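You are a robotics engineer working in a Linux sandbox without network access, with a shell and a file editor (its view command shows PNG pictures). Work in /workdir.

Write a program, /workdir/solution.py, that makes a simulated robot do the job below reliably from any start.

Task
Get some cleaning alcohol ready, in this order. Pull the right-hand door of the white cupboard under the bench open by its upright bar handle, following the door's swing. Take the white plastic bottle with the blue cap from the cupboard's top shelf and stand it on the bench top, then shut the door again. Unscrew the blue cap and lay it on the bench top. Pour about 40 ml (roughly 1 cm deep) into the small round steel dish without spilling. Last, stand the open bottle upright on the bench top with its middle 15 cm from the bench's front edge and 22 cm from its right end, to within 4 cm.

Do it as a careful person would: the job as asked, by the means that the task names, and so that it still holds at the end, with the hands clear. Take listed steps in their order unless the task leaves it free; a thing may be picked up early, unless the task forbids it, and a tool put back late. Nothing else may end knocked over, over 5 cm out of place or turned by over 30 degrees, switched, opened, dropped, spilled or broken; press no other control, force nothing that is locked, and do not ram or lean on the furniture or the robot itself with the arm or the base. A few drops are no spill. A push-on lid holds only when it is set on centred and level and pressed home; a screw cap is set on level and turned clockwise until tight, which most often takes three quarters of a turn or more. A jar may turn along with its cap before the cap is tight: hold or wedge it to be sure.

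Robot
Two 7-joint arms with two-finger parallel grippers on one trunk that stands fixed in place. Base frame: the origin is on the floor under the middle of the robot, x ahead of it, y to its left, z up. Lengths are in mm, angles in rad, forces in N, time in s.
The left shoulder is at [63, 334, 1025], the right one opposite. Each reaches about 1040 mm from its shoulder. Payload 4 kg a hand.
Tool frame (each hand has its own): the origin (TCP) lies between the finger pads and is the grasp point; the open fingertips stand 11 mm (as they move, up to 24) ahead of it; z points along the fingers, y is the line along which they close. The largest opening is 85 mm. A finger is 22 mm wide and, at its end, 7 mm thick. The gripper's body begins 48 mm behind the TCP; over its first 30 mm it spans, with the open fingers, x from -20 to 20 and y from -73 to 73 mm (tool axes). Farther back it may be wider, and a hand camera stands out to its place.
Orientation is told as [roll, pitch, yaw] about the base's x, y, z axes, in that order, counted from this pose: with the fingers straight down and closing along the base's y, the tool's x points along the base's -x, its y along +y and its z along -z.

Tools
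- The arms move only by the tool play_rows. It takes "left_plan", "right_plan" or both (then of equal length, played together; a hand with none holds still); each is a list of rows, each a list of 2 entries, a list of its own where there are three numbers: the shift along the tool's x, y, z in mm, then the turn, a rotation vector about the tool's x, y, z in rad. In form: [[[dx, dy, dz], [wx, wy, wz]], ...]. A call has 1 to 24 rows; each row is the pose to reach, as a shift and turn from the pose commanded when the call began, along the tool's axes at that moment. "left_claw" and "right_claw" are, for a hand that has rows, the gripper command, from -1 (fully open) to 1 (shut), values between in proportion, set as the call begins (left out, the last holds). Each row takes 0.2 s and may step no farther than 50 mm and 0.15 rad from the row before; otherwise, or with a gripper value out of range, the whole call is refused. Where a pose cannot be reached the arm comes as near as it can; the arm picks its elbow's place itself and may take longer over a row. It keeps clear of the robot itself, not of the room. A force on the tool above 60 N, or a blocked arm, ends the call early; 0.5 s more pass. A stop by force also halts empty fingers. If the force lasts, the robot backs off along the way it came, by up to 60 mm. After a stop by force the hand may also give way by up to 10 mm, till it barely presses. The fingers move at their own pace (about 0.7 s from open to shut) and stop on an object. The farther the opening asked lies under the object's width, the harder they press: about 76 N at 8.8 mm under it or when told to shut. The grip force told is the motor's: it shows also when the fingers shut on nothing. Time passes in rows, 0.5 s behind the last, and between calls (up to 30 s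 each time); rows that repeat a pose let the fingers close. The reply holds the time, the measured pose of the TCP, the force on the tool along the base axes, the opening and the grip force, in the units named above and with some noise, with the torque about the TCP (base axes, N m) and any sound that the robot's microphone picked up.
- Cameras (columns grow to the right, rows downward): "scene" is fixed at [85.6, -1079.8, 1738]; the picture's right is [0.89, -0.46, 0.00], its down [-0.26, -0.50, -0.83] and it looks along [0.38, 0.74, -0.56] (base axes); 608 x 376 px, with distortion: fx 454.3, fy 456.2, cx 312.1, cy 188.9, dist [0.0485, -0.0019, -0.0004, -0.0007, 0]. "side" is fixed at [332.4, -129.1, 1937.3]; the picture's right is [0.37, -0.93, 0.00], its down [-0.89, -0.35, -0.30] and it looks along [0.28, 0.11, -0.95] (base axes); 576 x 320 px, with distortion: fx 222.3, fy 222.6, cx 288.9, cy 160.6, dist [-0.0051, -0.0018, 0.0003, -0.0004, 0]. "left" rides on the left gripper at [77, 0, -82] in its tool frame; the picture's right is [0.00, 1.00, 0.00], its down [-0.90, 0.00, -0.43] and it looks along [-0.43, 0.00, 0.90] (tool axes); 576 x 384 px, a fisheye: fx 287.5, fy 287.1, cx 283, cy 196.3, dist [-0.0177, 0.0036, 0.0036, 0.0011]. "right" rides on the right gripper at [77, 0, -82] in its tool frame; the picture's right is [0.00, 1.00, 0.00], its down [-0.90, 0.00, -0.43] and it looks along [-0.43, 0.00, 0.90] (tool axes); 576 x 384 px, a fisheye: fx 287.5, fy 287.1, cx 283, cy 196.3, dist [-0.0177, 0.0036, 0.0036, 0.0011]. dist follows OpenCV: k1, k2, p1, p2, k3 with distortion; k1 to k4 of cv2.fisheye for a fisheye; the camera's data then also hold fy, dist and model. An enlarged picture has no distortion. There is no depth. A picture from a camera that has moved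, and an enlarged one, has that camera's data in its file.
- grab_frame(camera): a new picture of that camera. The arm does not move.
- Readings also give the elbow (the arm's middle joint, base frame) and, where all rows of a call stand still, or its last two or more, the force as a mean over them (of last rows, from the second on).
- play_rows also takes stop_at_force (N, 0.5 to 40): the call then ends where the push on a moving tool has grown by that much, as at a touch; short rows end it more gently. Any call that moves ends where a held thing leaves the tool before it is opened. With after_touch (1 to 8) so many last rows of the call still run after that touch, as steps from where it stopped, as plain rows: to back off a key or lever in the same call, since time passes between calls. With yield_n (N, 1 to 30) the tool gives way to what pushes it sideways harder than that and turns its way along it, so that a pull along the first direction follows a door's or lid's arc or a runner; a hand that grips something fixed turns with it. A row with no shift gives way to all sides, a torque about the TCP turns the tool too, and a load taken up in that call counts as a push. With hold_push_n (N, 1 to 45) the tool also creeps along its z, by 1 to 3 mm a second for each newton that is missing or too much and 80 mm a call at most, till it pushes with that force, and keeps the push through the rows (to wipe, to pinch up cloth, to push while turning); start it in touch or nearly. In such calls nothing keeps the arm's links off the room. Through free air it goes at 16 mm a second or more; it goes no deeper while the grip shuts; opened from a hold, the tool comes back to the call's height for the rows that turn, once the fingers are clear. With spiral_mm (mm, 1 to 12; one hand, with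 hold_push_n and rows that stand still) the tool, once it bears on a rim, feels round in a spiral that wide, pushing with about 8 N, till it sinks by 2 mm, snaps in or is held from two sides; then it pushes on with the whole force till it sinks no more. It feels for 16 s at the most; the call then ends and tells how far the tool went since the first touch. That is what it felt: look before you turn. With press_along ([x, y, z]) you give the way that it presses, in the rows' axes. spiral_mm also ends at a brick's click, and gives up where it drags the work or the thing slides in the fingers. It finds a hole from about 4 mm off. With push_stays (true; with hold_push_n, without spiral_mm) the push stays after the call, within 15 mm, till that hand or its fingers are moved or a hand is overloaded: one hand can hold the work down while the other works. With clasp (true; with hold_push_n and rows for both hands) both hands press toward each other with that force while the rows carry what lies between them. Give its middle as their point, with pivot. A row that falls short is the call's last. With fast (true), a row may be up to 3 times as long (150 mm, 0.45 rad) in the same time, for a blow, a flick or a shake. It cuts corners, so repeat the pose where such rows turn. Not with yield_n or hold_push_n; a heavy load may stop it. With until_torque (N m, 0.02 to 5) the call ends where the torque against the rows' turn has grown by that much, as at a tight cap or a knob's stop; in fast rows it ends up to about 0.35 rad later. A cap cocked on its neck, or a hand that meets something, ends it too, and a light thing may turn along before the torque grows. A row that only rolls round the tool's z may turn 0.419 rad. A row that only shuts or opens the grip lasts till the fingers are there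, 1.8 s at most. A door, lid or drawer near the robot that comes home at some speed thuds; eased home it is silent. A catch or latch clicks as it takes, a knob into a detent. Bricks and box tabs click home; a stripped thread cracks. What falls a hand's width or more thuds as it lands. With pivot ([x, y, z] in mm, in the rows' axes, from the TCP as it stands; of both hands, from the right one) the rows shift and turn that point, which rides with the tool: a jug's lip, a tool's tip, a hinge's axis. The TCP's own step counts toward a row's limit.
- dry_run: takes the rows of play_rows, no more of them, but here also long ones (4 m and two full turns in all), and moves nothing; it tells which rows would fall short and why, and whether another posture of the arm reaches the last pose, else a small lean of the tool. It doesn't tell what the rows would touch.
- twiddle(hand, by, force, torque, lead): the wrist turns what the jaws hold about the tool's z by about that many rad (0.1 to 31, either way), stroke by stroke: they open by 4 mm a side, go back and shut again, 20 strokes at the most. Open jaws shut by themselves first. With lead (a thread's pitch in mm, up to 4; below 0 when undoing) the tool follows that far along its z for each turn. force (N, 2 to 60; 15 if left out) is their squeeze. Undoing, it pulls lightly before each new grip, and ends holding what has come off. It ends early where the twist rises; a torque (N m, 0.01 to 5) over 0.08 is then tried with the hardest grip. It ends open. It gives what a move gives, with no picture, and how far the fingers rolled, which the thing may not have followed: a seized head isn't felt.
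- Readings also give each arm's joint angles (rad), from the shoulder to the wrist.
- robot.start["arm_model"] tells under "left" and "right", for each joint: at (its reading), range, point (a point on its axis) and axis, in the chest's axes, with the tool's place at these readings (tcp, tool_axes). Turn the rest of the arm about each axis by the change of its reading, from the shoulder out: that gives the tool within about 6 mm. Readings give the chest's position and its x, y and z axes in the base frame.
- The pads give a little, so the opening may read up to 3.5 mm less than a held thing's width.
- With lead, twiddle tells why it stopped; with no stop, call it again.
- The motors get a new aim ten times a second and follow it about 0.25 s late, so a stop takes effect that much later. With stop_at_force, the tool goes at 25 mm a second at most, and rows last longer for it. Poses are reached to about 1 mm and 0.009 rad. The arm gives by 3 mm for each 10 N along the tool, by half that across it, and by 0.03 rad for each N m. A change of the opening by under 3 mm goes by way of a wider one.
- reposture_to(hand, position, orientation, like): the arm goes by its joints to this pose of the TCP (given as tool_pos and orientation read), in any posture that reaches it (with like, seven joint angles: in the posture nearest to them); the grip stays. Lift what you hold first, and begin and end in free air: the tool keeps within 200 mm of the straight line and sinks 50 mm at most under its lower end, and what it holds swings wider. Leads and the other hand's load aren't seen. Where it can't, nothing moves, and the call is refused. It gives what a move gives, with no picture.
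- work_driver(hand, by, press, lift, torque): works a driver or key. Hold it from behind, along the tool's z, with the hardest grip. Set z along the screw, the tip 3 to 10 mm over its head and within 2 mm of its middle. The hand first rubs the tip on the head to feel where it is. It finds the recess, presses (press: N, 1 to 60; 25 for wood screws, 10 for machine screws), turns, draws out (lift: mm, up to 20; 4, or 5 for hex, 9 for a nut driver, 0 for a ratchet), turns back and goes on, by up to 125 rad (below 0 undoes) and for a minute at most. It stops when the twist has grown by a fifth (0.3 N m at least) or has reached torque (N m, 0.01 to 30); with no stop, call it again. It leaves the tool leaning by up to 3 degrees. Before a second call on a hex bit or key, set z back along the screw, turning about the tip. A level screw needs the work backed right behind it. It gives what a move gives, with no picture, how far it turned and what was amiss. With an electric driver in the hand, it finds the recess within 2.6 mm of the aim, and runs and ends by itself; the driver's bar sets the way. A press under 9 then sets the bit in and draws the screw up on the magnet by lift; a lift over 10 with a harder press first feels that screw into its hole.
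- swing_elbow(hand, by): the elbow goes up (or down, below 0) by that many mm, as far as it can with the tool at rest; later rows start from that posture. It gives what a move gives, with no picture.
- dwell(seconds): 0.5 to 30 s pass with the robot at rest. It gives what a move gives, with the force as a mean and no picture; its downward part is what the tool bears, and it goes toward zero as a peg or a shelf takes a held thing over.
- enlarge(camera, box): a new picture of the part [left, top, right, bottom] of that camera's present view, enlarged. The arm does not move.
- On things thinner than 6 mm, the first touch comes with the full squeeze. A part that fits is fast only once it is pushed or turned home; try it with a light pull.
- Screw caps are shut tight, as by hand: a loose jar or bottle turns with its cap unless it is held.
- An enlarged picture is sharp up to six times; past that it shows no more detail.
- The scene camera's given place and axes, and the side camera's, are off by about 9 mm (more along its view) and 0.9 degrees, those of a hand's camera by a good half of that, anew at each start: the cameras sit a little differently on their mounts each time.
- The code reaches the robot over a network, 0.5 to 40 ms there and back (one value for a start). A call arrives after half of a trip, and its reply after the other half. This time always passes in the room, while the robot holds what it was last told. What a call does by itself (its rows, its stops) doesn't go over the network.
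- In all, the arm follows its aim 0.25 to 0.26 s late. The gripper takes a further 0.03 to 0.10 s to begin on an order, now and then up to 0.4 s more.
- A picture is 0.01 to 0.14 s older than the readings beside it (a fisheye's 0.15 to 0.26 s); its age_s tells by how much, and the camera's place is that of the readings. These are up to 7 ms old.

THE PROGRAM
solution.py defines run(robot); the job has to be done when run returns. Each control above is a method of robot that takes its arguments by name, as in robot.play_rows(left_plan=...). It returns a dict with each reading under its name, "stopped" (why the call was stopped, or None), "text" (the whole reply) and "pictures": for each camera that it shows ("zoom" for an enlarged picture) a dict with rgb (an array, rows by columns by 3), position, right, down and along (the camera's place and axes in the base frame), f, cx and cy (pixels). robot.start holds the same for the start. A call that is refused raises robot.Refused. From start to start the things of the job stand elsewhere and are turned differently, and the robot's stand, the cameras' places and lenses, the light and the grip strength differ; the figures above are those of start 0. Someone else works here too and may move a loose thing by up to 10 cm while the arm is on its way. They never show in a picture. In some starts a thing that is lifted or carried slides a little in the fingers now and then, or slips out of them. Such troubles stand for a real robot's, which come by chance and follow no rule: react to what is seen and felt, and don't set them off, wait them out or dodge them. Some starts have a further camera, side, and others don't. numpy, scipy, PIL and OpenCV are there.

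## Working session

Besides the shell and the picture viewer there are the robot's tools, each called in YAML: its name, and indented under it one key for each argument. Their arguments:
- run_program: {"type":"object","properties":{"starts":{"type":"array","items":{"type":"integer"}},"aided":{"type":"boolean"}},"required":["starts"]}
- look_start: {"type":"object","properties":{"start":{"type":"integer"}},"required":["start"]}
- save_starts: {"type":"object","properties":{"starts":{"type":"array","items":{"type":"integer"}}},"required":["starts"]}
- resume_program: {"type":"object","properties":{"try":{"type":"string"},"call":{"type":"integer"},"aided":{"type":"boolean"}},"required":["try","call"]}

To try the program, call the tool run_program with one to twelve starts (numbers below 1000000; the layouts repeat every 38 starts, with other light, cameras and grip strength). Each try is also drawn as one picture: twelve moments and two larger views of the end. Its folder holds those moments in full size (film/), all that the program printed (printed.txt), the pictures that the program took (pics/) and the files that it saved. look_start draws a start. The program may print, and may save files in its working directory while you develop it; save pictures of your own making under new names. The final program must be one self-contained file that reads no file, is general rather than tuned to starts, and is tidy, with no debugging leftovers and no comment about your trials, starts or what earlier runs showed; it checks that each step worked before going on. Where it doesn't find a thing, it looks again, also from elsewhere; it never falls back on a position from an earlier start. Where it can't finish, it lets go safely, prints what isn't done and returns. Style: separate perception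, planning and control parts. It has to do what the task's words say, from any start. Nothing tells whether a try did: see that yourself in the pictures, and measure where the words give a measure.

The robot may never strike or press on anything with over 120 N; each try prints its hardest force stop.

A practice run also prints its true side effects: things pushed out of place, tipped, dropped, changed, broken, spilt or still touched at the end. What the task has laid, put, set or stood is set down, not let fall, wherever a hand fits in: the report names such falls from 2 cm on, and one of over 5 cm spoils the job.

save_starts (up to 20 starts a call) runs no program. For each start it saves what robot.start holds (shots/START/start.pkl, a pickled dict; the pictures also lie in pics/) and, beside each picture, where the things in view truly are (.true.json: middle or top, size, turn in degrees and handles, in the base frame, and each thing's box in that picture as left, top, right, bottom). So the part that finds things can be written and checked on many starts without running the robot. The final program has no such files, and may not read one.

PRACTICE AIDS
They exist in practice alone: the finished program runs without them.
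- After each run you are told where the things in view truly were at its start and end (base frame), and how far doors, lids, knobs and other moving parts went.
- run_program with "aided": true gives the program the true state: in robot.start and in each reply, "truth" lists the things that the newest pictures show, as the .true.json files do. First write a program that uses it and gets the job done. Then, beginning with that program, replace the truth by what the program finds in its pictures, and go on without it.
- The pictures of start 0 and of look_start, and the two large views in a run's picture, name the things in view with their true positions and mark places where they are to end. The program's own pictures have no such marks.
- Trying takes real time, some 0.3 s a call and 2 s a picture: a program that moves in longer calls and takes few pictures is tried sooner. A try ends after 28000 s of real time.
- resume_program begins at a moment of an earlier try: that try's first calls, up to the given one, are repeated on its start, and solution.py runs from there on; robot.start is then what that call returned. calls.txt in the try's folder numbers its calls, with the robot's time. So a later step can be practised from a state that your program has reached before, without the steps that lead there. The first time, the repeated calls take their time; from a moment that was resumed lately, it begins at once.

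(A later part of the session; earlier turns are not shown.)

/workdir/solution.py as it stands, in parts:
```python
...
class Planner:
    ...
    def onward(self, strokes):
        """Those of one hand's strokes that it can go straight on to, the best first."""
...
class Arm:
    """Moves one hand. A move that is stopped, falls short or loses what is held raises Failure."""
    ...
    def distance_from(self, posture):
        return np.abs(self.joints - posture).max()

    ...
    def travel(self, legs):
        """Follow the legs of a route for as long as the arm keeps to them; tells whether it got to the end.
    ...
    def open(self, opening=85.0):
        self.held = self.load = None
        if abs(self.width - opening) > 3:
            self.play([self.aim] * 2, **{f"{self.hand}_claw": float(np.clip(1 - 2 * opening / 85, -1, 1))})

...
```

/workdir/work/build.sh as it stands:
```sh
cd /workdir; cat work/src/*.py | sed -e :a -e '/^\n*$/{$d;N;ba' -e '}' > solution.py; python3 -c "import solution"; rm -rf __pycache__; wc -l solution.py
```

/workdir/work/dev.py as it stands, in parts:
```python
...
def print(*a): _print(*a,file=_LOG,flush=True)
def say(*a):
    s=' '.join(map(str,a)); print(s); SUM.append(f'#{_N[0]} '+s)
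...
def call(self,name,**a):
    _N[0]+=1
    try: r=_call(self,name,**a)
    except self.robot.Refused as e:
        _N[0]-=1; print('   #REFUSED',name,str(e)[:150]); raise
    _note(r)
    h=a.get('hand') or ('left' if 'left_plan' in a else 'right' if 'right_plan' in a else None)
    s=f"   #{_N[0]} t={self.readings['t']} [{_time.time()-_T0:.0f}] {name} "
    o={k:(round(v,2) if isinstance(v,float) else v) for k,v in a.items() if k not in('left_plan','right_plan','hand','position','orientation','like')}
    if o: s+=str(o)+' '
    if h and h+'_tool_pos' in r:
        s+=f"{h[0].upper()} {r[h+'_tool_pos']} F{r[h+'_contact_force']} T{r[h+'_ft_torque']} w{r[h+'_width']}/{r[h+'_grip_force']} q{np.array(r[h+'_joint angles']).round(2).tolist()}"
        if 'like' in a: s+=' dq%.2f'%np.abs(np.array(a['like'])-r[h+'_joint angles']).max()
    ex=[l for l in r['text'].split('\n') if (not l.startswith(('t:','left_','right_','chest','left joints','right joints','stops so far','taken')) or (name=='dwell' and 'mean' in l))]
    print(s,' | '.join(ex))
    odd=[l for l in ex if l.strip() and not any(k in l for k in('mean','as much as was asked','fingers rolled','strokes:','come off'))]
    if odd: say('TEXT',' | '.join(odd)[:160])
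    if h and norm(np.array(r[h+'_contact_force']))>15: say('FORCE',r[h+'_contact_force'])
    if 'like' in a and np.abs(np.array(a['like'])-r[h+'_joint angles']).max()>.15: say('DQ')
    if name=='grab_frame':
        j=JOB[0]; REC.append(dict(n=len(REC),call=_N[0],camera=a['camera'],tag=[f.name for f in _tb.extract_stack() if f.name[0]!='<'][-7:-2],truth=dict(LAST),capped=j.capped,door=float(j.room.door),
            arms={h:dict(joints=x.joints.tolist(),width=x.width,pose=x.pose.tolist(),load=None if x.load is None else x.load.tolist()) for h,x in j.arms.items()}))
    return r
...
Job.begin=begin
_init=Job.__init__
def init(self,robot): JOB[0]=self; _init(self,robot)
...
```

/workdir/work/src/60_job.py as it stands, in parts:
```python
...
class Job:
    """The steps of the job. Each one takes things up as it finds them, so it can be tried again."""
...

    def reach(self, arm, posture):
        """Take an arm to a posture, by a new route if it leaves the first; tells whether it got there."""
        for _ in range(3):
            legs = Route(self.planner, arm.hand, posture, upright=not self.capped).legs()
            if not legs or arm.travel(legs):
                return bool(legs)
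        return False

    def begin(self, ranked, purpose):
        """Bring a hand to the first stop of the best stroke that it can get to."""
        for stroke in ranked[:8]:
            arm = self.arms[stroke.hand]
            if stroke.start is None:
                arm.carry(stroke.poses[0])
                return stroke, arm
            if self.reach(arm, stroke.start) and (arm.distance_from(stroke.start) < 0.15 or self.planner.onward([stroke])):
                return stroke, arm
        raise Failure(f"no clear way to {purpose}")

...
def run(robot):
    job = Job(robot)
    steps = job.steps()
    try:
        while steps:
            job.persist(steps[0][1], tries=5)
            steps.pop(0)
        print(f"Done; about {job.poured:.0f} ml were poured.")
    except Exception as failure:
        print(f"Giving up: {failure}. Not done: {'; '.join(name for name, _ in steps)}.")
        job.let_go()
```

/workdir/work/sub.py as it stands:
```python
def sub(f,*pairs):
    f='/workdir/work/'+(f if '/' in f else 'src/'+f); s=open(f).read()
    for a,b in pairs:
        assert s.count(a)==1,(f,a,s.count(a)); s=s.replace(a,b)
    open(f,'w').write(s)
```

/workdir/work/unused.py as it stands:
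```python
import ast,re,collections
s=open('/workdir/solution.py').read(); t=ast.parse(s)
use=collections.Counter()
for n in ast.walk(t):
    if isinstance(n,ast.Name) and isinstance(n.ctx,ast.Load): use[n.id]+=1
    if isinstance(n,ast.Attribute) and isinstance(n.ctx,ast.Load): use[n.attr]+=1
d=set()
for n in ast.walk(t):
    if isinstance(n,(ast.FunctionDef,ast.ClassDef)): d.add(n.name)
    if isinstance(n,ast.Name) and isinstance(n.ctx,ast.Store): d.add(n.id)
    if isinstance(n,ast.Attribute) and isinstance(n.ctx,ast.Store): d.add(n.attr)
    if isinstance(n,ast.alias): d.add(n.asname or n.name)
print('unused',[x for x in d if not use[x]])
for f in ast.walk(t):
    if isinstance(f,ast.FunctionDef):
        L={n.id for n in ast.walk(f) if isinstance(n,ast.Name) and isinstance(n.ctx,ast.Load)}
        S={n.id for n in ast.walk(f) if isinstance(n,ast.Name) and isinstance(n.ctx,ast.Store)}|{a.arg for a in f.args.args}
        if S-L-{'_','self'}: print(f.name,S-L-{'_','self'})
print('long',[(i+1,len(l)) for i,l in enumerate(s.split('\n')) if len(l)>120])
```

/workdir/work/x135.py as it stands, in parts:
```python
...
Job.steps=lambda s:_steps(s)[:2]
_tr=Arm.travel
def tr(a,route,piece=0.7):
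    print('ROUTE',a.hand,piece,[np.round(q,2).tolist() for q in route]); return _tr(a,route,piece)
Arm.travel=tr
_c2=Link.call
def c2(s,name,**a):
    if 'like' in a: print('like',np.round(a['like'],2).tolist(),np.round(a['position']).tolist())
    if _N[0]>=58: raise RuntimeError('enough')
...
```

View /workdir/runs/015_start146/film.png

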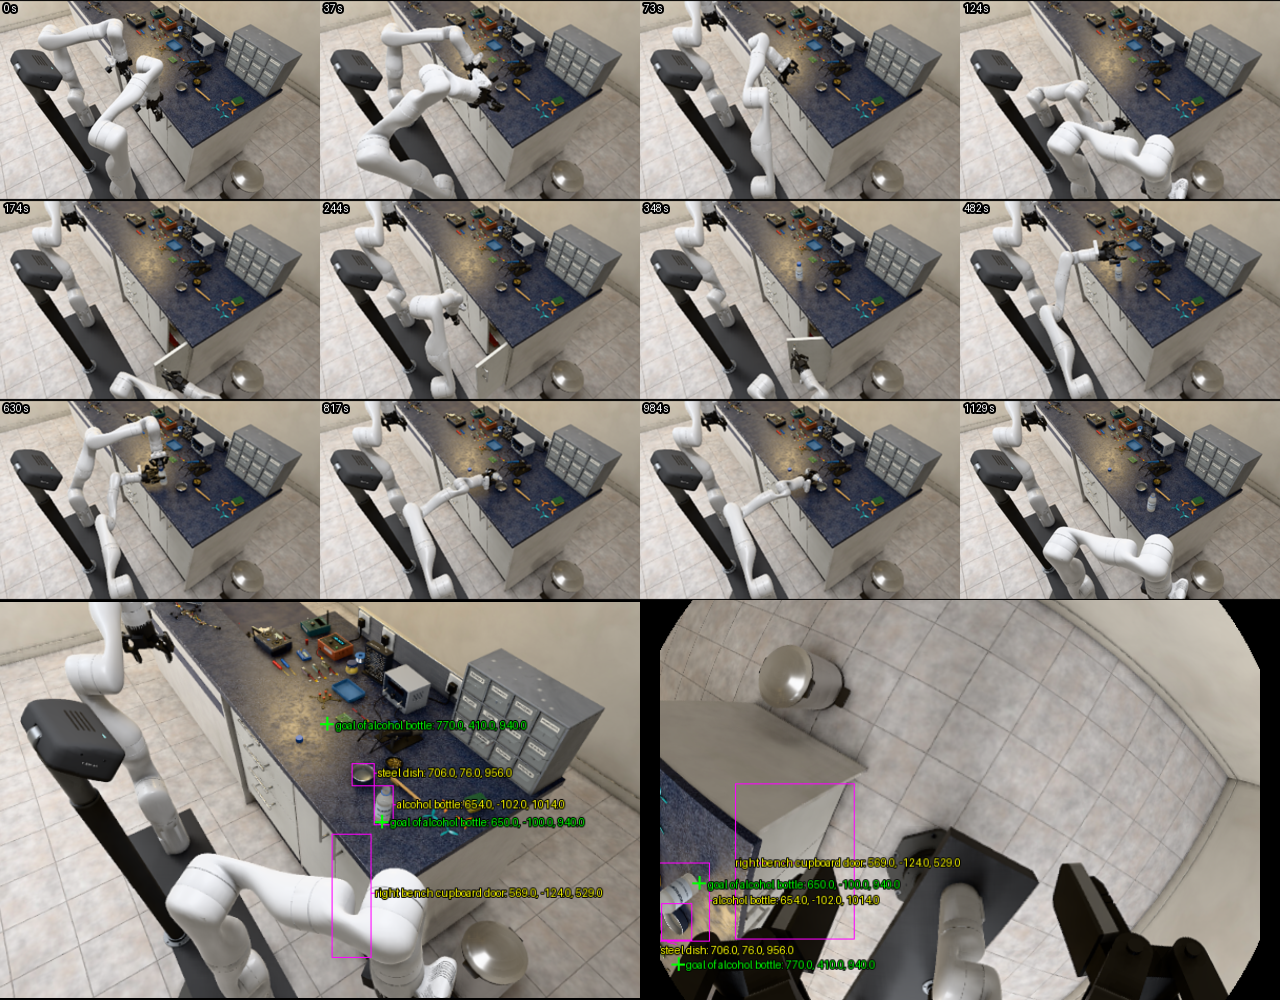

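```bash
cd /workdir; python3 - <<'E'
exec(open('/workdir/work/sub.py').read())
sub('60_job.py',('''            if self.reach(arm, stroke.start) and (arm.distance_from(stroke.start) < 0.15 or self.planner.onward([stroke])):
                return stroke, arm
''','''            if self.bring(arm, stroke.start):
                if arm.distance_from(stroke.start) < 0.15 or self.planner.onward([stroke]):
                    return stroke, arm
'''),('def reach(self, arm, posture)','def bring(self, arm, posture)'),('tries=5)','tries=8)'))
s=open('work/dev.py').read()
s=s.replace("except self.robot.Refused as e:\n        _N[0]-=1; print('   #REFUSED',name,str(e)[:150]); raise","except Refusal as e:\n        _N[0]-=1; print('   #REFUSED',name,a); raise")
s=s.replace("    _N[0]+=1\n","    _N[0]+=1\n    if 'like' in a: q0=np.array(self.readings[a['hand']+'_joint angles']); t0=self.readings['t']\n")
s=s.replace("s+=' dq%.2f'%np.abs(np.array(a['like'])-r[h+'_joint angles']).max()","s+=' dq%.2f before %.2f took %.1f like %s'%(np.abs(np.array(a['like'])-r[h+'_joint angles']).max(),np.abs(q0-a['like']).max(),r['t']-t0,np.round(a['like'],2).tolist())")
s=s.replace("say('DQ')","say('DQ',s[s.index(' q['):])")
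s=s.replace("_init=Job.__init__","_tr=Arm.travel\ndef travel(s,l):\n    r=_tr(s,l)\n    if not r: say('ASTRAY')\n    return r\nArm.travel=travel\n_init=Job.__init__")
open('work/dev.py','w').write(s)
E
bash work/build.sh; python3 work/unused.py; cp solution.py work/v3.py; cat work/src/*.py work/dev.py > solution.py; python3 -c "import solution"
```

```text
1781 solution.py
unused ['run', '_']
long []
```

run_program:
  starts: [135,87,46,40,83,107,146,148]
  aided: true

```text
start 135: the program ran to its end; ended at 1176 s after 408 calls; force stops 0; side effects: none; picture: runs/025_start135/film.png
truly, at the start (base frame, mm): right bench cupboard door middle [669.0, -124.0, 529.0], turned to 0.0 degrees (shut 0.0, open 108.0); repair bench top [870.0, 410.0, 940.0], turned -90.0 degrees; steel dish middle [654.0, 200.0, 956.0], turned 111.0 degrees
truly, at the end (base frame, mm): right bench cupboard door middle [669.0, -124.0, 529.0], turned to 0.0 degrees (shut 0.0, open 108.0); alcohol bottle middle [753.0, -98.0, 1014.0], turned -123.0 degrees; repair bench top [870.0, 410.0, 940.0], turned -90.0 degrees; steel dish middle [654.0, 200.0, 956.0], turned 111.0 degrees
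truly, parts that move: right bench cupboard door turns from 0 (shut) to 108 (open) degrees: 0 at the start, 0 to 95 on the way, 0 at the end; top bench drawer unit drawer slides from 0 (shut) to 475 (open) mm: 0 at the start, 0 to 0 on the way, 0 at the end; left bench cupboard door turns from 0 (shut) to 108 (open) degrees: 0 at the start, 0 to 0 on the way, 0 at the end

start 87: the program ran to its end; ended at 1268 s after 449 calls; force stops 0; side effects: none; picture: runs/025_start87/film.png
truly, at the start (base frame, mm): right bench cupboard door middle [669.0, -125.0, 529.0], turned to 0.0 degrees (shut 0.0, open 108.0); repair bench top [870.0, 410.0, 940.0], turned -90.0 degrees; steel dish middle [830.0, 217.0, 956.0], turned -131.0 degrees
truly, at the end (base frame, mm): right bench cupboard door middle [669.0, -125.0, 529.0], turned to 0.0 degrees (shut 0.0, open 108.0); alcohol bottle middle [752.0, -101.0, 1014.0], turned -21.0 degrees; repair bench top [870.0, 410.0, 940.0], turned -90.0 degrees; steel dish middle [830.0, 217.0, 956.0], turned -131.0 degrees
truly, parts that move: right bench cupboard door turns from 0 (shut) to 108 (open) degrees: 0 at the start, 0 to 95 on the way, 0 at the end; top bench drawer unit drawer slides from 0 (shut) to 475 (open) mm: 0 at the start, 0 to 0 on the way, 0 at the end; left bench cupboard door turns from 0 (shut) to 108 (open) degrees: 0 at the start, 0 to 0 on the way, 0 at the end

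start 46: the program ran to its end; ended at 1195 s after 411 calls; force stops 0; side effects: none; picture: runs/025_start46/film.png
truly, at the start (base frame, mm): right bench cupboard door middle [569.0, -225.0, 529.0], turned to 0.0 degrees (shut 0.0, open 108.0); repair bench top [770.0, 310.0, 940.0], turned -90.0 degrees; steel dish middle [637.0, -102.0, 956.0], turned -56.0 degrees; brass tip cleaner middle [830.0, -45.0, 957.0], turned -90.0 degrees; board brush middle [794.0, -152.0, 948.0], turned -86.0 degrees
truly, at the end (base frame, mm): right bench cupboard door middle [569.0, -225.0, 529.0], turned to 0.0 degrees (shut 0.0, open 108.0); alcohol bottle middle [653.0, -201.0, 1014.0], turned 111.0 degrees; repair bench top [770.0, 310.0, 940.0], turned -90.0 degrees; steel dish middle [637.0, -102.0, 956.0], turned -56.0 degrees
truly, parts that move: right bench cupboard door turns from 0 (shut) to 108 (open) degrees: 0 at the start, 0 to 95.3 on the way, 0 at the end; left bench cupboard door turns from 0 (shut) to 108 (open) degrees: 0 at the start, 0 to 0 on the way, 0 at the end; top bench drawer unit drawer slides from 0 (shut) to 475 (open) mm: 0 at the start, 0 to 0 on the way, 0 at the end

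start 40: the program ran to its end; ended at 3916 s after 1006 calls; force stops 0; side effects: none; picture: runs/025_start40/film.png
truly, at the start (base frame, mm): right bench cupboard door middle [569.0, -25.0, 529.0], turned to 0.0 degrees (shut 0.0, open 108.0); repair bench top [770.0, 510.0, 940.0], turned -90.0 degrees; steel dish middle [552.0, 345.0, 956.0], turned 119.0 degrees
truly, at the end (base frame, mm): right bench cupboard door middle [569.0, -25.0, 529.0], turned to 0.0 degrees (shut 0.0, open 108.0); alcohol bottle middle [633.0, 230.0, 1014.0], turned 141.0 degrees; repair bench top [770.0, 510.0, 940.0], turned -90.0 degrees; steel dish middle [552.0, 345.0, 956.0], turned 119.0 degrees
truly, parts that move: right bench cupboard door turns from 0 (shut) to 108 (open) degrees: 0 at the start, 0 to 94.9 on the way, 0 at the end; left bench cupboard door turns from 0 (shut) to 108 (open) degrees: 0 at the start, 0 to 0 on the way, 0 at the end; top bench drawer unit drawer slides from 0 (shut) to 475 (open) mm: 0 at the start, 0 to 0 on the way, 0 at the end

start 83: the program ran to its end; ended at 1141 s after 394 calls; force stops 0; side effects: none; picture: runs/025_start83/film.png
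truly, at the start (base frame, mm): right bench cupboard door middle [719.0, -174.0, 529.0], turned to 0.0 degrees (shut 0.0, open 108.0); repair bench top [920.0, 360.0, 940.0], turned -90.0 degrees; steel dish middle [700.0, -50.0, 956.0], turned 59.0 degrees
truly, at the end (base frame, mm): right bench cupboard door middle [719.0, -174.0, 529.0], turned to 0.0 degrees (shut 0.0, open 108.0); alcohol bottle middle [805.0, -148.0, 1014.0], turned -74.0 degrees; repair bench top [920.0, 360.0, 940.0], turned -90.0 degrees; steel dish middle [700.0, -50.0, 956.0], turned 59.0 degrees
truly, parts that move: right bench cupboard door turns from 0 (shut) to 108 (open) degrees: 0 at the start, 0 to 95.3 on the way, 0 at the end; left bench cupboard door turns from 0 (shut) to 108 (open) degrees: 0 at the start, 0 to 0 on the way, 0 at the end; top bench drawer unit drawer slides from 0 (shut) to 475 (open) mm: 0 at the start, 0 to 0 on the way, 0 at the end

start 107: the program ran to its end; ended at 1310 s after 452 calls; force stops 0; side effects: none; picture: runs/025_start107/film.png
truly, at the start (base frame, mm): right bench cupboard door middle [632.0, 385.0, 529.0], turned to 0.0 degrees (shut 0.0, open 108.0); repair bench top [396.0, 905.0, 940.0], turned -45.0 degrees; steel dish middle [605.0, 576.0, 956.0], turned -81.0 degrees
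truly, at the end (base frame, mm): right bench cupboard door middle [631.0, 385.0, 529.0], turned to 0.0 degrees (shut 0.0, open 108.0); alcohol bottle middle [672.0, 460.0, 1014.0], turned 71.0 degrees; repair bench top [396.0, 905.0, 940.0], turned -45.0 degrees; steel dish middle [605.0, 576.0, 956.0], turned -81.0 degrees; lid middle [415.0, 671.0, 948.0], turned -79.0 degrees
truly, parts that move: right bench cupboard door turns from 0 (shut) to 108 (open) degrees: 0 at the start, 0 to 94.7 on the way, 0 at the end; left bench cupboard door turns from 0 (shut) to 108 (open) degrees: 0 at the start, 0 to 0 on the way, 0 at the end

start 146: the program ran to its end; ended at 1451 s after 503 calls; force stops 0; side effects: none; picture: runs/025_start146/film.png
truly, at the start (base frame, mm): right bench cupboard door middle [569.0, -124.0, 529.0], turned to 0.0 degrees (shut 0.0, open 108.0); repair bench top [770.0, 410.0, 940.0], turned -90.0 degrees; steel dish middle [706.0, 76.0, 956.0], turned -40.0 degrees
truly, at the end (base frame, mm): right bench cupboard door middle [569.0, -124.0, 529.0], turned to 0.0 degrees (shut 0.0, open 108.0); alcohol bottle middle [654.0, -100.0, 1014.0], turned -9.0 degrees; repair bench top [770.0, 410.0, 940.0], turned -90.0 degrees; steel dish middle [706.0, 76.0, 956.0], turned -40.0 degrees
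truly, parts that move: right bench cupboard door turns from 0 (shut) to 108 (open) degrees: 0 at the start, 0 to 95.4 on the way, 0 at the end; left bench cupboard door turns from 0 (shut) to 108 (open) degrees: 0 at the start, 0 to 0 on the way, 0 at the end

start 148: the program ran to its end; ended at 1107 s after 390 calls; force stops 0; side effects: none; picture: runs/025_start148/film.png
truly, at the start (base frame, mm): right bench cupboard door middle [719.0, -175.0, 529.0], turned to 0.0 degrees (shut 0.0, open 108.0); repair bench top [920.0, 360.0, 940.0], turned -90.0 degrees; steel dish middle [691.0, 116.0, 956.0], turned -83.0 degrees
truly, at the end (base frame, mm): right bench cupboard door middle [719.0, -175.0, 529.0], turned to 0.0 degrees (shut 0.0, open 108.0); alcohol bottle middle [800.0, -148.0, 1014.0], turned -28.0 degrees; repair bench top [920.0, 360.0, 940.0], turned -90.0 degrees; steel dish middle [691.0, 116.0, 956.0], turned -83.0 degrees
truly, parts that move: right bench cupboard door turns from 0 (shut) to 108 (open) degrees: 0 at the start, 0 to 95.6 on the way, 0 at the end; left bench cupboard door turns from 0 (shut) to 108 (open) degrees: 0 at the start, 0 to 0 on the way, 0 at the end; top bench drawer unit drawer slides from 0 (shut) to 475 (open) mm: 0 at the start, 0 to 0 on the way, 0 at the end
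```

```bash
cd /workdir; cp work/v2.py solution.py; for s in 135 87 46 83 107 146 148; do echo == $s; grep -v "BENCH\|SEE find_held" runs/025_start$s/summary.txt | cut -c1-190; done; echo == 40;  cut -c1-220 runs/025_start40/summary.txt | head -50
```

```text
== 135
#71 DQ  q[1.07, 0.0, 2.11, 1.12, 0.0, 1.85, 0.0] dq0.19 before 0.19 took 0.9 like [1.25, -0.01, 2.3, 1.11, 0.0, 1.85, -0.0]
#105 DQ  q[-0.24, 0.01, 0.76, 1.11, 0.0, 1.85, -0.04] dq0.30 before 0.30 took 1.3 like [0.05, 0.0, 1.06, 1.11, 0.0, 1.86, -0.03]
#112 DQ  q[1.87, -1.89, 2.11, 2.26, 0.31, -0.0, 1.85] dq0.18 before 0.18 took 0.9 like [1.87, -1.89, 2.11, 2.26, 0.14, -0.0, 2.03]
#218 DQ  q[1.6, -0.12, 2.56, 1.27, -0.13, 1.5, -0.22] dq0.16 before 0.26 took 0.9 like [1.73, -0.12, 2.72, 1.26, -0.15, 1.5, -0.2]
#220 DQ  q[1.48, -0.01, 2.52, 1.1, 0.01, 1.86, 0.0] dq0.29 before 0.29 took 0.9 like [1.76, -0.02, 2.81, 1.1, 0.0, 1.86, 0.01]
#238 TEXT heard: click
#253 DQ  q[1.14, -0.0, 2.18, 1.11, 0.0, 1.86, -0.0] dq0.28 before 0.28 took 0.9 like [1.41, -0.01, 2.46, 1.1, 0.01, 1.86, 0.0]
#269 DQ  q[1.15, -0.0, 2.18, 1.11, 0.01, 1.85, -0.01] dq0.17 before 0.17 took 0.7 like [1.31, -0.01, 2.35, 1.11, 0.01, 1.85, -0.0]
#271 DQ  q[1.15, 0.67, 1.34, 0.9, 0.39, 1.6, -1.14] dq0.68 before 0.11 took 2.3 like [1.13, 0.94, 2.02, 0.91, -0.25, 1.58, -0.78]
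#271 ASTRAY
#275 DQ  q[1.14, 1.15, 1.5, 0.83, 0.09, 1.46, -1.32] dq0.32 before 0.32 took 0.8 like [1.13, 1.27, 1.82, 0.82, -0.23, 1.48, -1.16]
#275 ASTRAY
#277 DQ  q[1.13, 1.2, 1.45, 0.81, 0.12, 1.45, -1.37] dq0.30 before 0.27 took 0.8 like [1.13, 1.3, 1.76, 0.81, -0.19, 1.45, -1.23]
#279 DQ  q[1.14, 1.24, 1.44, 0.8, 0.12, 1.41, -1.39] dq0.51 before 0.51 took 0.8 like [1.13, 1.41, 1.94, 0.8, -0.39, 1.45, -1.16]
#385 SCALES onset 79.0 fit 39.5 weighed 35.7 ['70.5:-6', '80.5:13', '82.9:36', '83.3:40']
#408 DQ  q[1.14, -0.0, 2.19, 1.11, 0.0, 1.86, -0.0] dq0.22 before 0.22 took 1.0 like [1.36, -0.01, 2.41, 1.11, 0.01, 1.85, 0.0]
#408 END t 1176.5 poured 39.5 {'dish': [50, 520], 'cap': [102, 674], 'bottle': [151, 221]}
== 87
#50 DQ  q[-1.87, -0.66, -1.32, 1.08, 0.13, 1.61, -0.51] dq0.40 before 0.14 took 2.2 like [-1.99, -0.86, -0.95, 1.09, -0.27, 1.64, -0.21]
#50 ASTRAY
#127 DQ  q[-1.95, -0.01, -1.32, 1.29, -0.13, 1.52, -0.46] dq0.20 before 0.35 took 1.6 like [-1.76, -0.01, -1.12, 1.29, -0.14, 1.52, -0.47]
#165 DQ  q[-2.08, -0.26, -2.7, 2.22, -0.28, 0.12, -2.12] dq0.19 before 0.40 took 1.4 like [-2.14, -0.25, -2.77, 2.22, -0.09, 0.1, -2.31]
#174 DQ  q[-2.09, -0.86, -1.78, 1.84, -0.16, -0.0, -0.82] dq0.33 before 0.33 took 1.7 like [-2.09, -0.86, -1.79, 1.84, -0.49, -0.0, -0.5]
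#174 ASTRAY
#218 SEE handle [-5.9  1.2  0. ] 35.2 36.2
#235 TEXT heard: click
#275 DQ  q[-1.85, -1.13, -1.69, 1.18, 0.22, 0.96, -1.39] dq0.67 before 0.33 took 1.7 like [-1.87, -1.39, -1.2, 1.19, -0.44, 1.01, -0.97]
#275 ASTRAY
#277 DQ  q[-1.86, -1.15, -1.67, 1.2, 0.18, 0.99, -1.38] dq0.23 before 0.26 took 0.9 like [-1.86, -1.24, -1.5, 1.2, -0.05, 0.99, -1.23]
#279 DQ  q[-1.85, -1.18, -1.65, 1.21, 0.13, 0.98, -1.36] dq0.46 before 0.50 took 0.9 like [-1.86, -1.36, -1.31, 1.21, -0.32, 1.01, -1.07]
#279 ASTRAY
#281 DQ  q[-1.86, -1.2, -1.61, 1.22, 0.07, 0.98, -1.33] dq0.21 before 0.26 took 1.6 like [-1.86, -1.29, -1.45, 1.21, -0.13, 1.0, -1.19]
#283 DQ  q[-1.84, -1.22, -1.58, 1.21, 0.04, 0.97, -1.31] dq0.45 before 0.47 took 0.8 like [-1.86, -1.39, -1.26, 1.22, -0.4, 1.01, -1.02]
#283 ASTRAY
#283 FAILURE no clear way to take the bottle
#296 DQ  q[-1.84, -0.84, -1.38, 1.13, 0.1, 1.29, -1.04] dq0.20 before 0.22 took 0.8 like [-1.87, -0.93, -1.22, 1.14, -0.09, 1.29, -0.91]
#298 DQ  q[-1.86, -0.69, -1.31, 1.13, 0.13, 1.35, -0.94] dq0.28 before 0.28 took 0.8 like [-1.92, -0.82, -1.09, 1.13, -0.15, 1.36, -0.75]
#369 DQ  q[-0.12, 0.01, 0.89, 1.1, 0.0, 1.86, -0.04] dq0.19 before 0.19 took 0.9 like [0.07, 0.0, 1.08, 1.11, 0.0, 1.86, -0.03]
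#429 SCALES onset 79.4 fit 38.1 weighed 41.2 ['73.0:-0', '78.0:-3', '80.5:6', '83.0:37', '83.6:39']
#449 END t 1268.1 poured 38.1 {'dish': [230, 536], 'cap': [117, 738], 'bottle': [151, 218]}
== 46
#52 DQ  q[-0.52, 0.01, 0.48, 1.1, 0.0, 1.85, -0.04] dq0.16 before 0.16 took 1.0 like [-0.68, 0.02, 0.32, 1.09, 0.0, 1.86, -0.05]
#64 DQ  q[1.11, 0.02, 0.14, 1.19, 0.58, 1.52, -1.32] dq0.30 before 0.30 took 1.3 like [1.4, 0.01, 0.44, 1.2, 0.58, 1.52, -1.32]
#82 DQ  q[1.08, -0.0, 2.12, 1.11, 0.0, 1.86, -0.01] dq0.18 before 0.18 took 0.9 like [1.25, -0.01, 2.29, 1.11, 0.01, 1.85, -0.0]
#108 DQ  q[0.03, -0.0, 1.03, 1.11, 0.01, 1.85, -0.04] dq0.22 before 0.22 took 1.1 like [0.24, -0.0, 1.25, 1.11, 0.01, 1.85, -0.03]
#143 DQ  q[0.39, 0.96, -0.33, 2.0, -0.48, -0.01, -0.63] dq0.30 before 0.30 took 1.4 like [0.38, 0.96, -0.34, 2.01, -0.77, -0.03, -0.33]
#198 DQ  q[0.5, -0.01, 1.5, 1.11, 0.02, 1.86, -0.04] dq0.18 before 0.18 took 2.0 like [0.32, -0.0, 1.33, 1.11, 0.01, 1.85, -0.03]
#200 DQ  q[0.5, -0.01, 1.5, 1.11, 0.02, 1.86, -0.04] dq0.28 before 0.28 took 1.3 like [0.22, -0.0, 1.23, 1.11, 0.01, 1.86, -0.03]
#202 DQ  q[0.49, -0.01, 1.49, 1.11, 0.02, 1.86, -0.04] dq0.39 before 0.40 took 1.6 like [0.1, 0.0, 1.11, 1.11, 0.0, 1.86, -0.03]
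#224 DQ  q[1.36, -0.01, 2.41, 1.11, 0.0, 1.85, -0.0] dq0.23 before 0.23 took 0.9 like [1.6, -0.01, 2.64, 1.1, 0.01, 1.85, 0.0]
#248 TEXT heard: click
#281 DQ  q[1.31, -0.01, 2.36, 1.11, 0.0, 1.85, 0.0] dq0.19 before 0.19 took 0.8 like [1.51, -0.01, 2.55, 1.1, 0.01, 1.85, 0.0]
#392 SCALES onset 79.0 fit 41.2 weighed 43.3 ['63.0:7', '73.0:-2', '83.0:39', '83.6:45']
#411 END t 1195.5 poured 41.2 {'dish': [134, 318], 'cap': [120, 530], 'bottle': [151, 219]}
== 83
#10 DQ  q[-0.16, 0.02, -0.96, 1.27, 0.51, 1.72, 1.01] dq0.28 before 0.28 took 1.4 like [0.11, 0.0, -0.68, 1.28, 0.49, 1.72, 1.01]
#46 DQ  q[0.59, 0.66, 0.25, 0.96, -1.36, -0.02, 1.11] dq0.26 before 0.27 took 1.6 like [0.59, 0.66, 0.27, 0.96, -1.1, -0.01, 0.85]
#230 TEXT heard: click
#246 DQ  q[0.9, 0.0, 1.94, 1.12, -0.0, 1.85, -0.0] dq0.22 before 0.22 took 1.0 like [1.11, -0.0, 2.16, 1.11, 0.0, 1.85, -0.0]
#258 DQ  q[0.03, 0.0, 1.03, 1.11, 0.01, 1.86, -0.04] dq0.16 before 0.16 took 1.1 like [0.18, -0.0, 1.19, 1.11, 0.01, 1.85, -0.04]
#370 SCALES onset 79.5 fit 38.3 weighed 35.5 ['80.5:15', '82.7:28', '83.5:38', '83.7:36']
#394 END t 1140.6 poured 38.3 {'dish': [48, 320], 'cap': [60, 752], 'bottle': [154, 222]}
== 107
#184 DQ  q[0.74, 0.02, 1.82, 1.11, -0.03, 1.86, 0.02] dq0.27 before 0.27 took 1.2 like [1.01, -0.0, 2.05, 1.11, 0.0, 1.85, -0.01]
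#220 TEXT heard: click
#231 DQ  q[1.03, 0.0, 2.08, 1.12, 0.0, 1.85, 0.0] dq0.20 before 0.20 took 0.9 like [1.23, -0.01, 2.27, 1.11, 0.01, 1.85, -0.0]
#242 DQ  q[0.95, 0.01, 2.0, 1.12, -0.01, 1.85, 0.0] dq0.29 before 0.29 took 1.1 like [1.24, -0.01, 2.28, 1.11, 0.01, 1.85, -0.0]
#294 FAILURE the cap has slipped out of the hand
#432 SCALES onset 79.0 fit 40.0 weighed 40.3 ['75.5:3', '80.5:5', '83.0:44', '83.2:36', '83.4:42']
#452 END t 1309.5 poured 40.0 {'dish': [184, 350], 'cap': [120, 549], 'bottle': [150, 219]}
== 146
#42 DQ  q[-0.14, 0.01, 0.87, 1.11, 0.0, 1.85, -0.04] dq0.18 before 0.18 took 0.9 like [0.04, 0.01, 1.06, 1.11, 0.0, 1.86, -0.03]
#61 DQ  q[1.08, 0.0, 0.2, 1.07, 0.46, 1.56, -0.81] dq0.31 before 0.31 took 1.3 like [1.39, -0.0, 0.52, 1.08, 0.46, 1.56, -0.8]
#79 DQ  q[1.27, -0.0, 2.32, 1.11, 0.0, 1.85, 0.0] dq0.21 before 0.21 took 0.8 like [1.48, -0.01, 2.53, 1.1, 0.01, 1.86, 0.0]
#110 DQ  q[-1.59, 0.06, -0.66, 1.07, 0.06, 1.86, -0.09] dq0.20 before 0.43 took 1.3 like [-1.76, 0.07, -0.86, 1.06, 0.08, 1.86, -0.12]
#130 DQ  q[1.44, -0.01, 2.49, 1.1, 0.0, 1.86, 0.0] dq0.35 before 0.35 took 1.0 like [1.78, -0.02, 2.83, 1.1, 0.0, 1.86, 0.01]
#221 SEE handle [ 1.2  5.9 -0. ] 35.3 36.6
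#230 TEXT heard: click
#230 FORCE [-10.6, -14.8, 4.8]
#241 DQ  q[-0.6, 0.02, 0.41, 1.09, -0.0, 1.86, -0.04] dq0.17 before 0.17 took 0.9 like [-0.76, 0.02, 0.23, 1.09, 0.0, 1.86, -0.05]
#260 DQ  q[-2.14, -0.84, -1.64, 1.24, 0.65, 1.74, -2.05] dq0.59 before 0.33 took 1.3 like [-2.21, -1.18, -1.06, 1.25, 0.14, 1.56, -1.62]
#260 ASTRAY
#262 DQ  q[-2.05, -0.91, -1.72, 1.2, 0.52, 1.69, -1.92] dq0.23 before 0.29 took 0.9 like [-2.04, -1.03, -1.49, 1.2, 0.34, 1.63, -1.76]
#264 DQ  q[-1.96, -0.99, -1.77, 1.16, 0.42, 1.58, -1.77] dq0.44 before 0.51 took 0.9 like [-1.95, -1.21, -1.34, 1.16, 0.03, 1.53, -1.47]
#264 ASTRAY
#268 DQ  q[-1.85, -1.21, -1.53, 1.12, 0.06, 1.44, -1.44] dq0.19 before 0.22 took 0.8 like [-1.86, -1.3, -1.34, 1.12, -0.13, 1.45, -1.31]
#270 DQ  q[-1.77, -1.26, -1.53, 1.1, 0.04, 1.32, -1.35] dq0.43 before 0.46 took 0.8 like [-1.81, -1.46, -1.13, 1.11, -0.4, 1.38, -1.07]
#286 FORCE [2.7, 0.5, 34.3]
#286 FAILURE the left hand fell short
#287 FORCE [1.9, -4.7, 16.0]
#287 FAILURE the left hand fell short
#315 TEXT stopped in row 10 (left hand): the held thing left the tool; the commanded pose is now the measured one
#315 FAILURE the bottle has slipped out of the hand
#339 DQ  q[-1.02, 0.03, -0.04, 1.09, 0.01, 1.85, -0.06] dq0.19 before 0.19 took 1.3 like [-0.84, 0.02, 0.16, 1.09, 0.01, 1.86, -0.05]
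#351 DQ  q[-0.66, 0.02, 0.34, 1.1, 0.0, 1.85, -0.05] dq0.22 before 0.22 took 1.1 like [-0.45, 0.01, 0.56, 1.1, -0.0, 1.86, -0.04]
#473 SCALES onset 79.1 fit 39.6 weighed 31.2 ['70.5:0', '73.0:-4', '80.5:22', '82.1:20', '83.1:34', '83.4:42']
#503 DQ  q[-0.78, 0.02, 0.21, 1.09, 0.0, 1.86, -0.05] dq0.18 before 0.18 took 1.0 like [-0.61, 0.02, 0.39, 1.09, 0.0, 1.86, -0.05]
#503 END t 1450.8 poured 39.6 {'dish': [204, 396], 'cap': [118, 700], 'bottle': [151, 220]}
== 148
#28 DQ  q[0.24, 0.57, -0.66, 1.17, -0.84, 0.01, 0.76] dq0.31 before 0.31 took 1.4 like [0.24, 0.57, -0.67, 1.17, -1.15, -0.0, 1.07]
#102 DQ  q[-0.21, 0.0, 0.8, 1.11, 0.0, 1.85, -0.04] dq0.31 before 0.31 took 1.3 like [0.1, 0.0, 1.11, 1.11, 0.0, 1.86, -0.03]
#185 DQ  q[0.23, -0.0, 0.69, 1.32, -0.09, 1.3, 0.0] dq0.23 before 0.23 took 0.9 like [0.45, -0.01, 0.92, 1.32, -0.1, 1.3, 0.01]
#187 DQ  q[-0.08, 0.0, 0.93, 1.11, 0.0, 1.85, -0.04] dq0.32 before 0.33 took 1.3 like [0.24, 0.0, 1.25, 1.11, 0.01, 1.86, -0.03]
#227 TEXT heard: click
#241 DQ  q[0.9, -0.0, 1.94, 1.11, 0.01, 1.86, -0.01] dq0.42 before 0.42 took 1.4 like [1.31, -0.01, 2.35, 1.11, 0.01, 1.86, -0.0]
#244 DQ  q[1.09, 0.01, 1.7, 1.25, 0.16, 1.6, -0.24] dq0.22 before 0.27 took 1.8 like [0.87, 0.02, 1.5, 1.25, 0.13, 1.61, -0.22]
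#245 ASTRAY
#247 DQ  q[1.48, -0.02, 1.19, 1.53, 0.51, 1.14, -0.75] dq0.24 before 0.24 took 1.6 like [1.24, -0.01, 0.96, 1.53, 0.5, 1.14, -0.74]
#258 DQ  q[-0.05, 0.01, 0.83, 1.15, 0.04, 1.78, -0.1] dq0.21 before 0.22 took 1.3 like [0.16, 0.01, 1.05, 1.15, 0.04, 1.78, -0.1]
#260 DQ  q[-0.12, 0.0, 0.89, 1.11, 0.01, 1.85, -0.04] dq0.23 before 0.23 took 1.2 like [0.1, 0.0, 1.12, 1.11, 0.0, 1.86, -0.03]
#366 SCALES onset 79.4 fit 38.1 weighed 41.3 ['80.5:6', '83.0:37', '83.7:37']
#390 END t 1107.2 poured 38.1 {'dish': [40, 486], 'cap': [58, 772], 'bottle': [150, 222]}
== 40
#26 DQ  q[-0.56, 0.01, -0.33, 1.23, -0.71, 1.2, 0.94] dq0.32 before 0.32 took 1.5 like [-0.87, 0.02, -0.65, 1.22, -0.69, 1.2, 0.93]
#82 DQ  q[0.1, 0.36, -0.43, 1.14, -1.03, -0.01, 0.97] dq0.31 before 0.31 took 1.3 like [0.13, 0.36, -0.39, 1.14, -1.34, -0.0, 1.26]
#83 ASTRAY
#103 DQ  q[1.05, 0.62, 0.63, 1.18, -1.64, 0.06, 1.49] dq0.15 before 0.15 took 0.9 like [1.02, 0.61, 0.57, 1.18, -1.76, 0.03, 1.64]
#125 BENCH [1.7 1. ] -0.0
#151 DQ  q[-0.27, 0.01, 0.74, 1.1, -0.0, 1.86, -0.04] dq0.21 before 0.21 took 1.0 like [-0.06, 0.01, 0.95, 1.11, 0.0, 1.86, -0.04]
#228 DQ  q[0.04, 0.0, 1.04, 1.11, 0.01, 1.85, -0.04] dq0.28 before 0.28 took 1.1 like [0.31, -0.0, 1.32, 1.11, 0.01, 1.85, -0.03]
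#273 TEXT heard: click
#285 DQ  q[-0.07, 0.0, 0.94, 1.11, 0.01, 1.85, -0.04] dq0.24 before 0.24 took 1.3 like [0.17, 0.0, 1.18, 1.11, 0.01, 1.85, -0.03]
#343 DQ  q[-0.37, 0.03, 0.49, 1.11, 0.02, 1.81, 0.12] dq0.17 before 0.17 took 1.0 like [-0.53, 0.03, 0.32, 1.11, 0.03, 1.81, 0.11]
#345 DQ  q[-0.44, 0.01, 0.56, 1.1, -0.0, 1.86, -0.04] dq0.19 before 0.19 took 1.2 like [-0.62, 0.02, 0.38, 1.1, 0.0, 1.86, -0.05]
#391 FAILURE the dish is not under the bottle
#393 SCALES onset 78.0 fit 0.0 weighed 2.2 ['65.5:-8', '70.5:5']
#454 FAILURE the dish is not under the bottle
#456 SCALES onset 77.4 fit 5.4 weighed 5.5 ['60.5:3', '75.5:3']
#516 FAILURE the dish is not under the bottle
#518 SCALES onset 80.3 fit 2.0 weighed 25.2 ['70.5:1']
#610 FAILURE the dish is not under the bottle
#612 SCALES onset 76.1 fit 1.0 weighed 2.4 ['59.2:-4', '60.5:-1', '76.2:-3']
#701 FAILURE the dish is not under the bottle
#703 SCALES onset 76.0 fit 0.0 weighed 3.6 ['59.2:1', '61.4:5', '71.3:-8']
#799 FAILURE the dish is not under the bottle
#801 SCALES onset 77.8 fit 0.0 weighed -1.3 ['68.4:-0']
#814 DQ  q[-0.13, 0.02, 0.8, 1.09, -0.0, 1.84, -0.03] dq0.22 before 0.22 took 1.0 like [0.09, 0.02, 1.03, 1.09, -0.01, 1.84, -0.02]
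#816 DQ  q[-0.17, 0.0, 0.84, 1.11, 0.0, 1.85, -0.04] dq0.23 before 0.23 took 1.2 like [0.05, 0.0, 1.07, 1.11, 0.0, 1.86, -0.03]
#890 FAILURE the dish is not under the bottle
#892 SCALES onset 76.5 fit 0.0 weighed 3.4 []
#902 DQ  q[-0.31, 0.01, 0.69, 1.1, 0.0, 1.85, -0.04] dq0.19 before 0.19 took 1.1 like [-0.13, 0.01, 0.88, 1.11, 0.0, 1.86, -0.04]
#984 FAILURE the dish is not under the bottle
#986 SCALES onset 75.6 fit 5.3 weighed -1.3 ['62.5:-3', '63.5:-3', '67.7:4', '68.4:1']
#1006 END t 3916.1 poured 25.2 {'dish': [50, 566], 'cap': [67, 320], 'bottle': [132, 449]}
```

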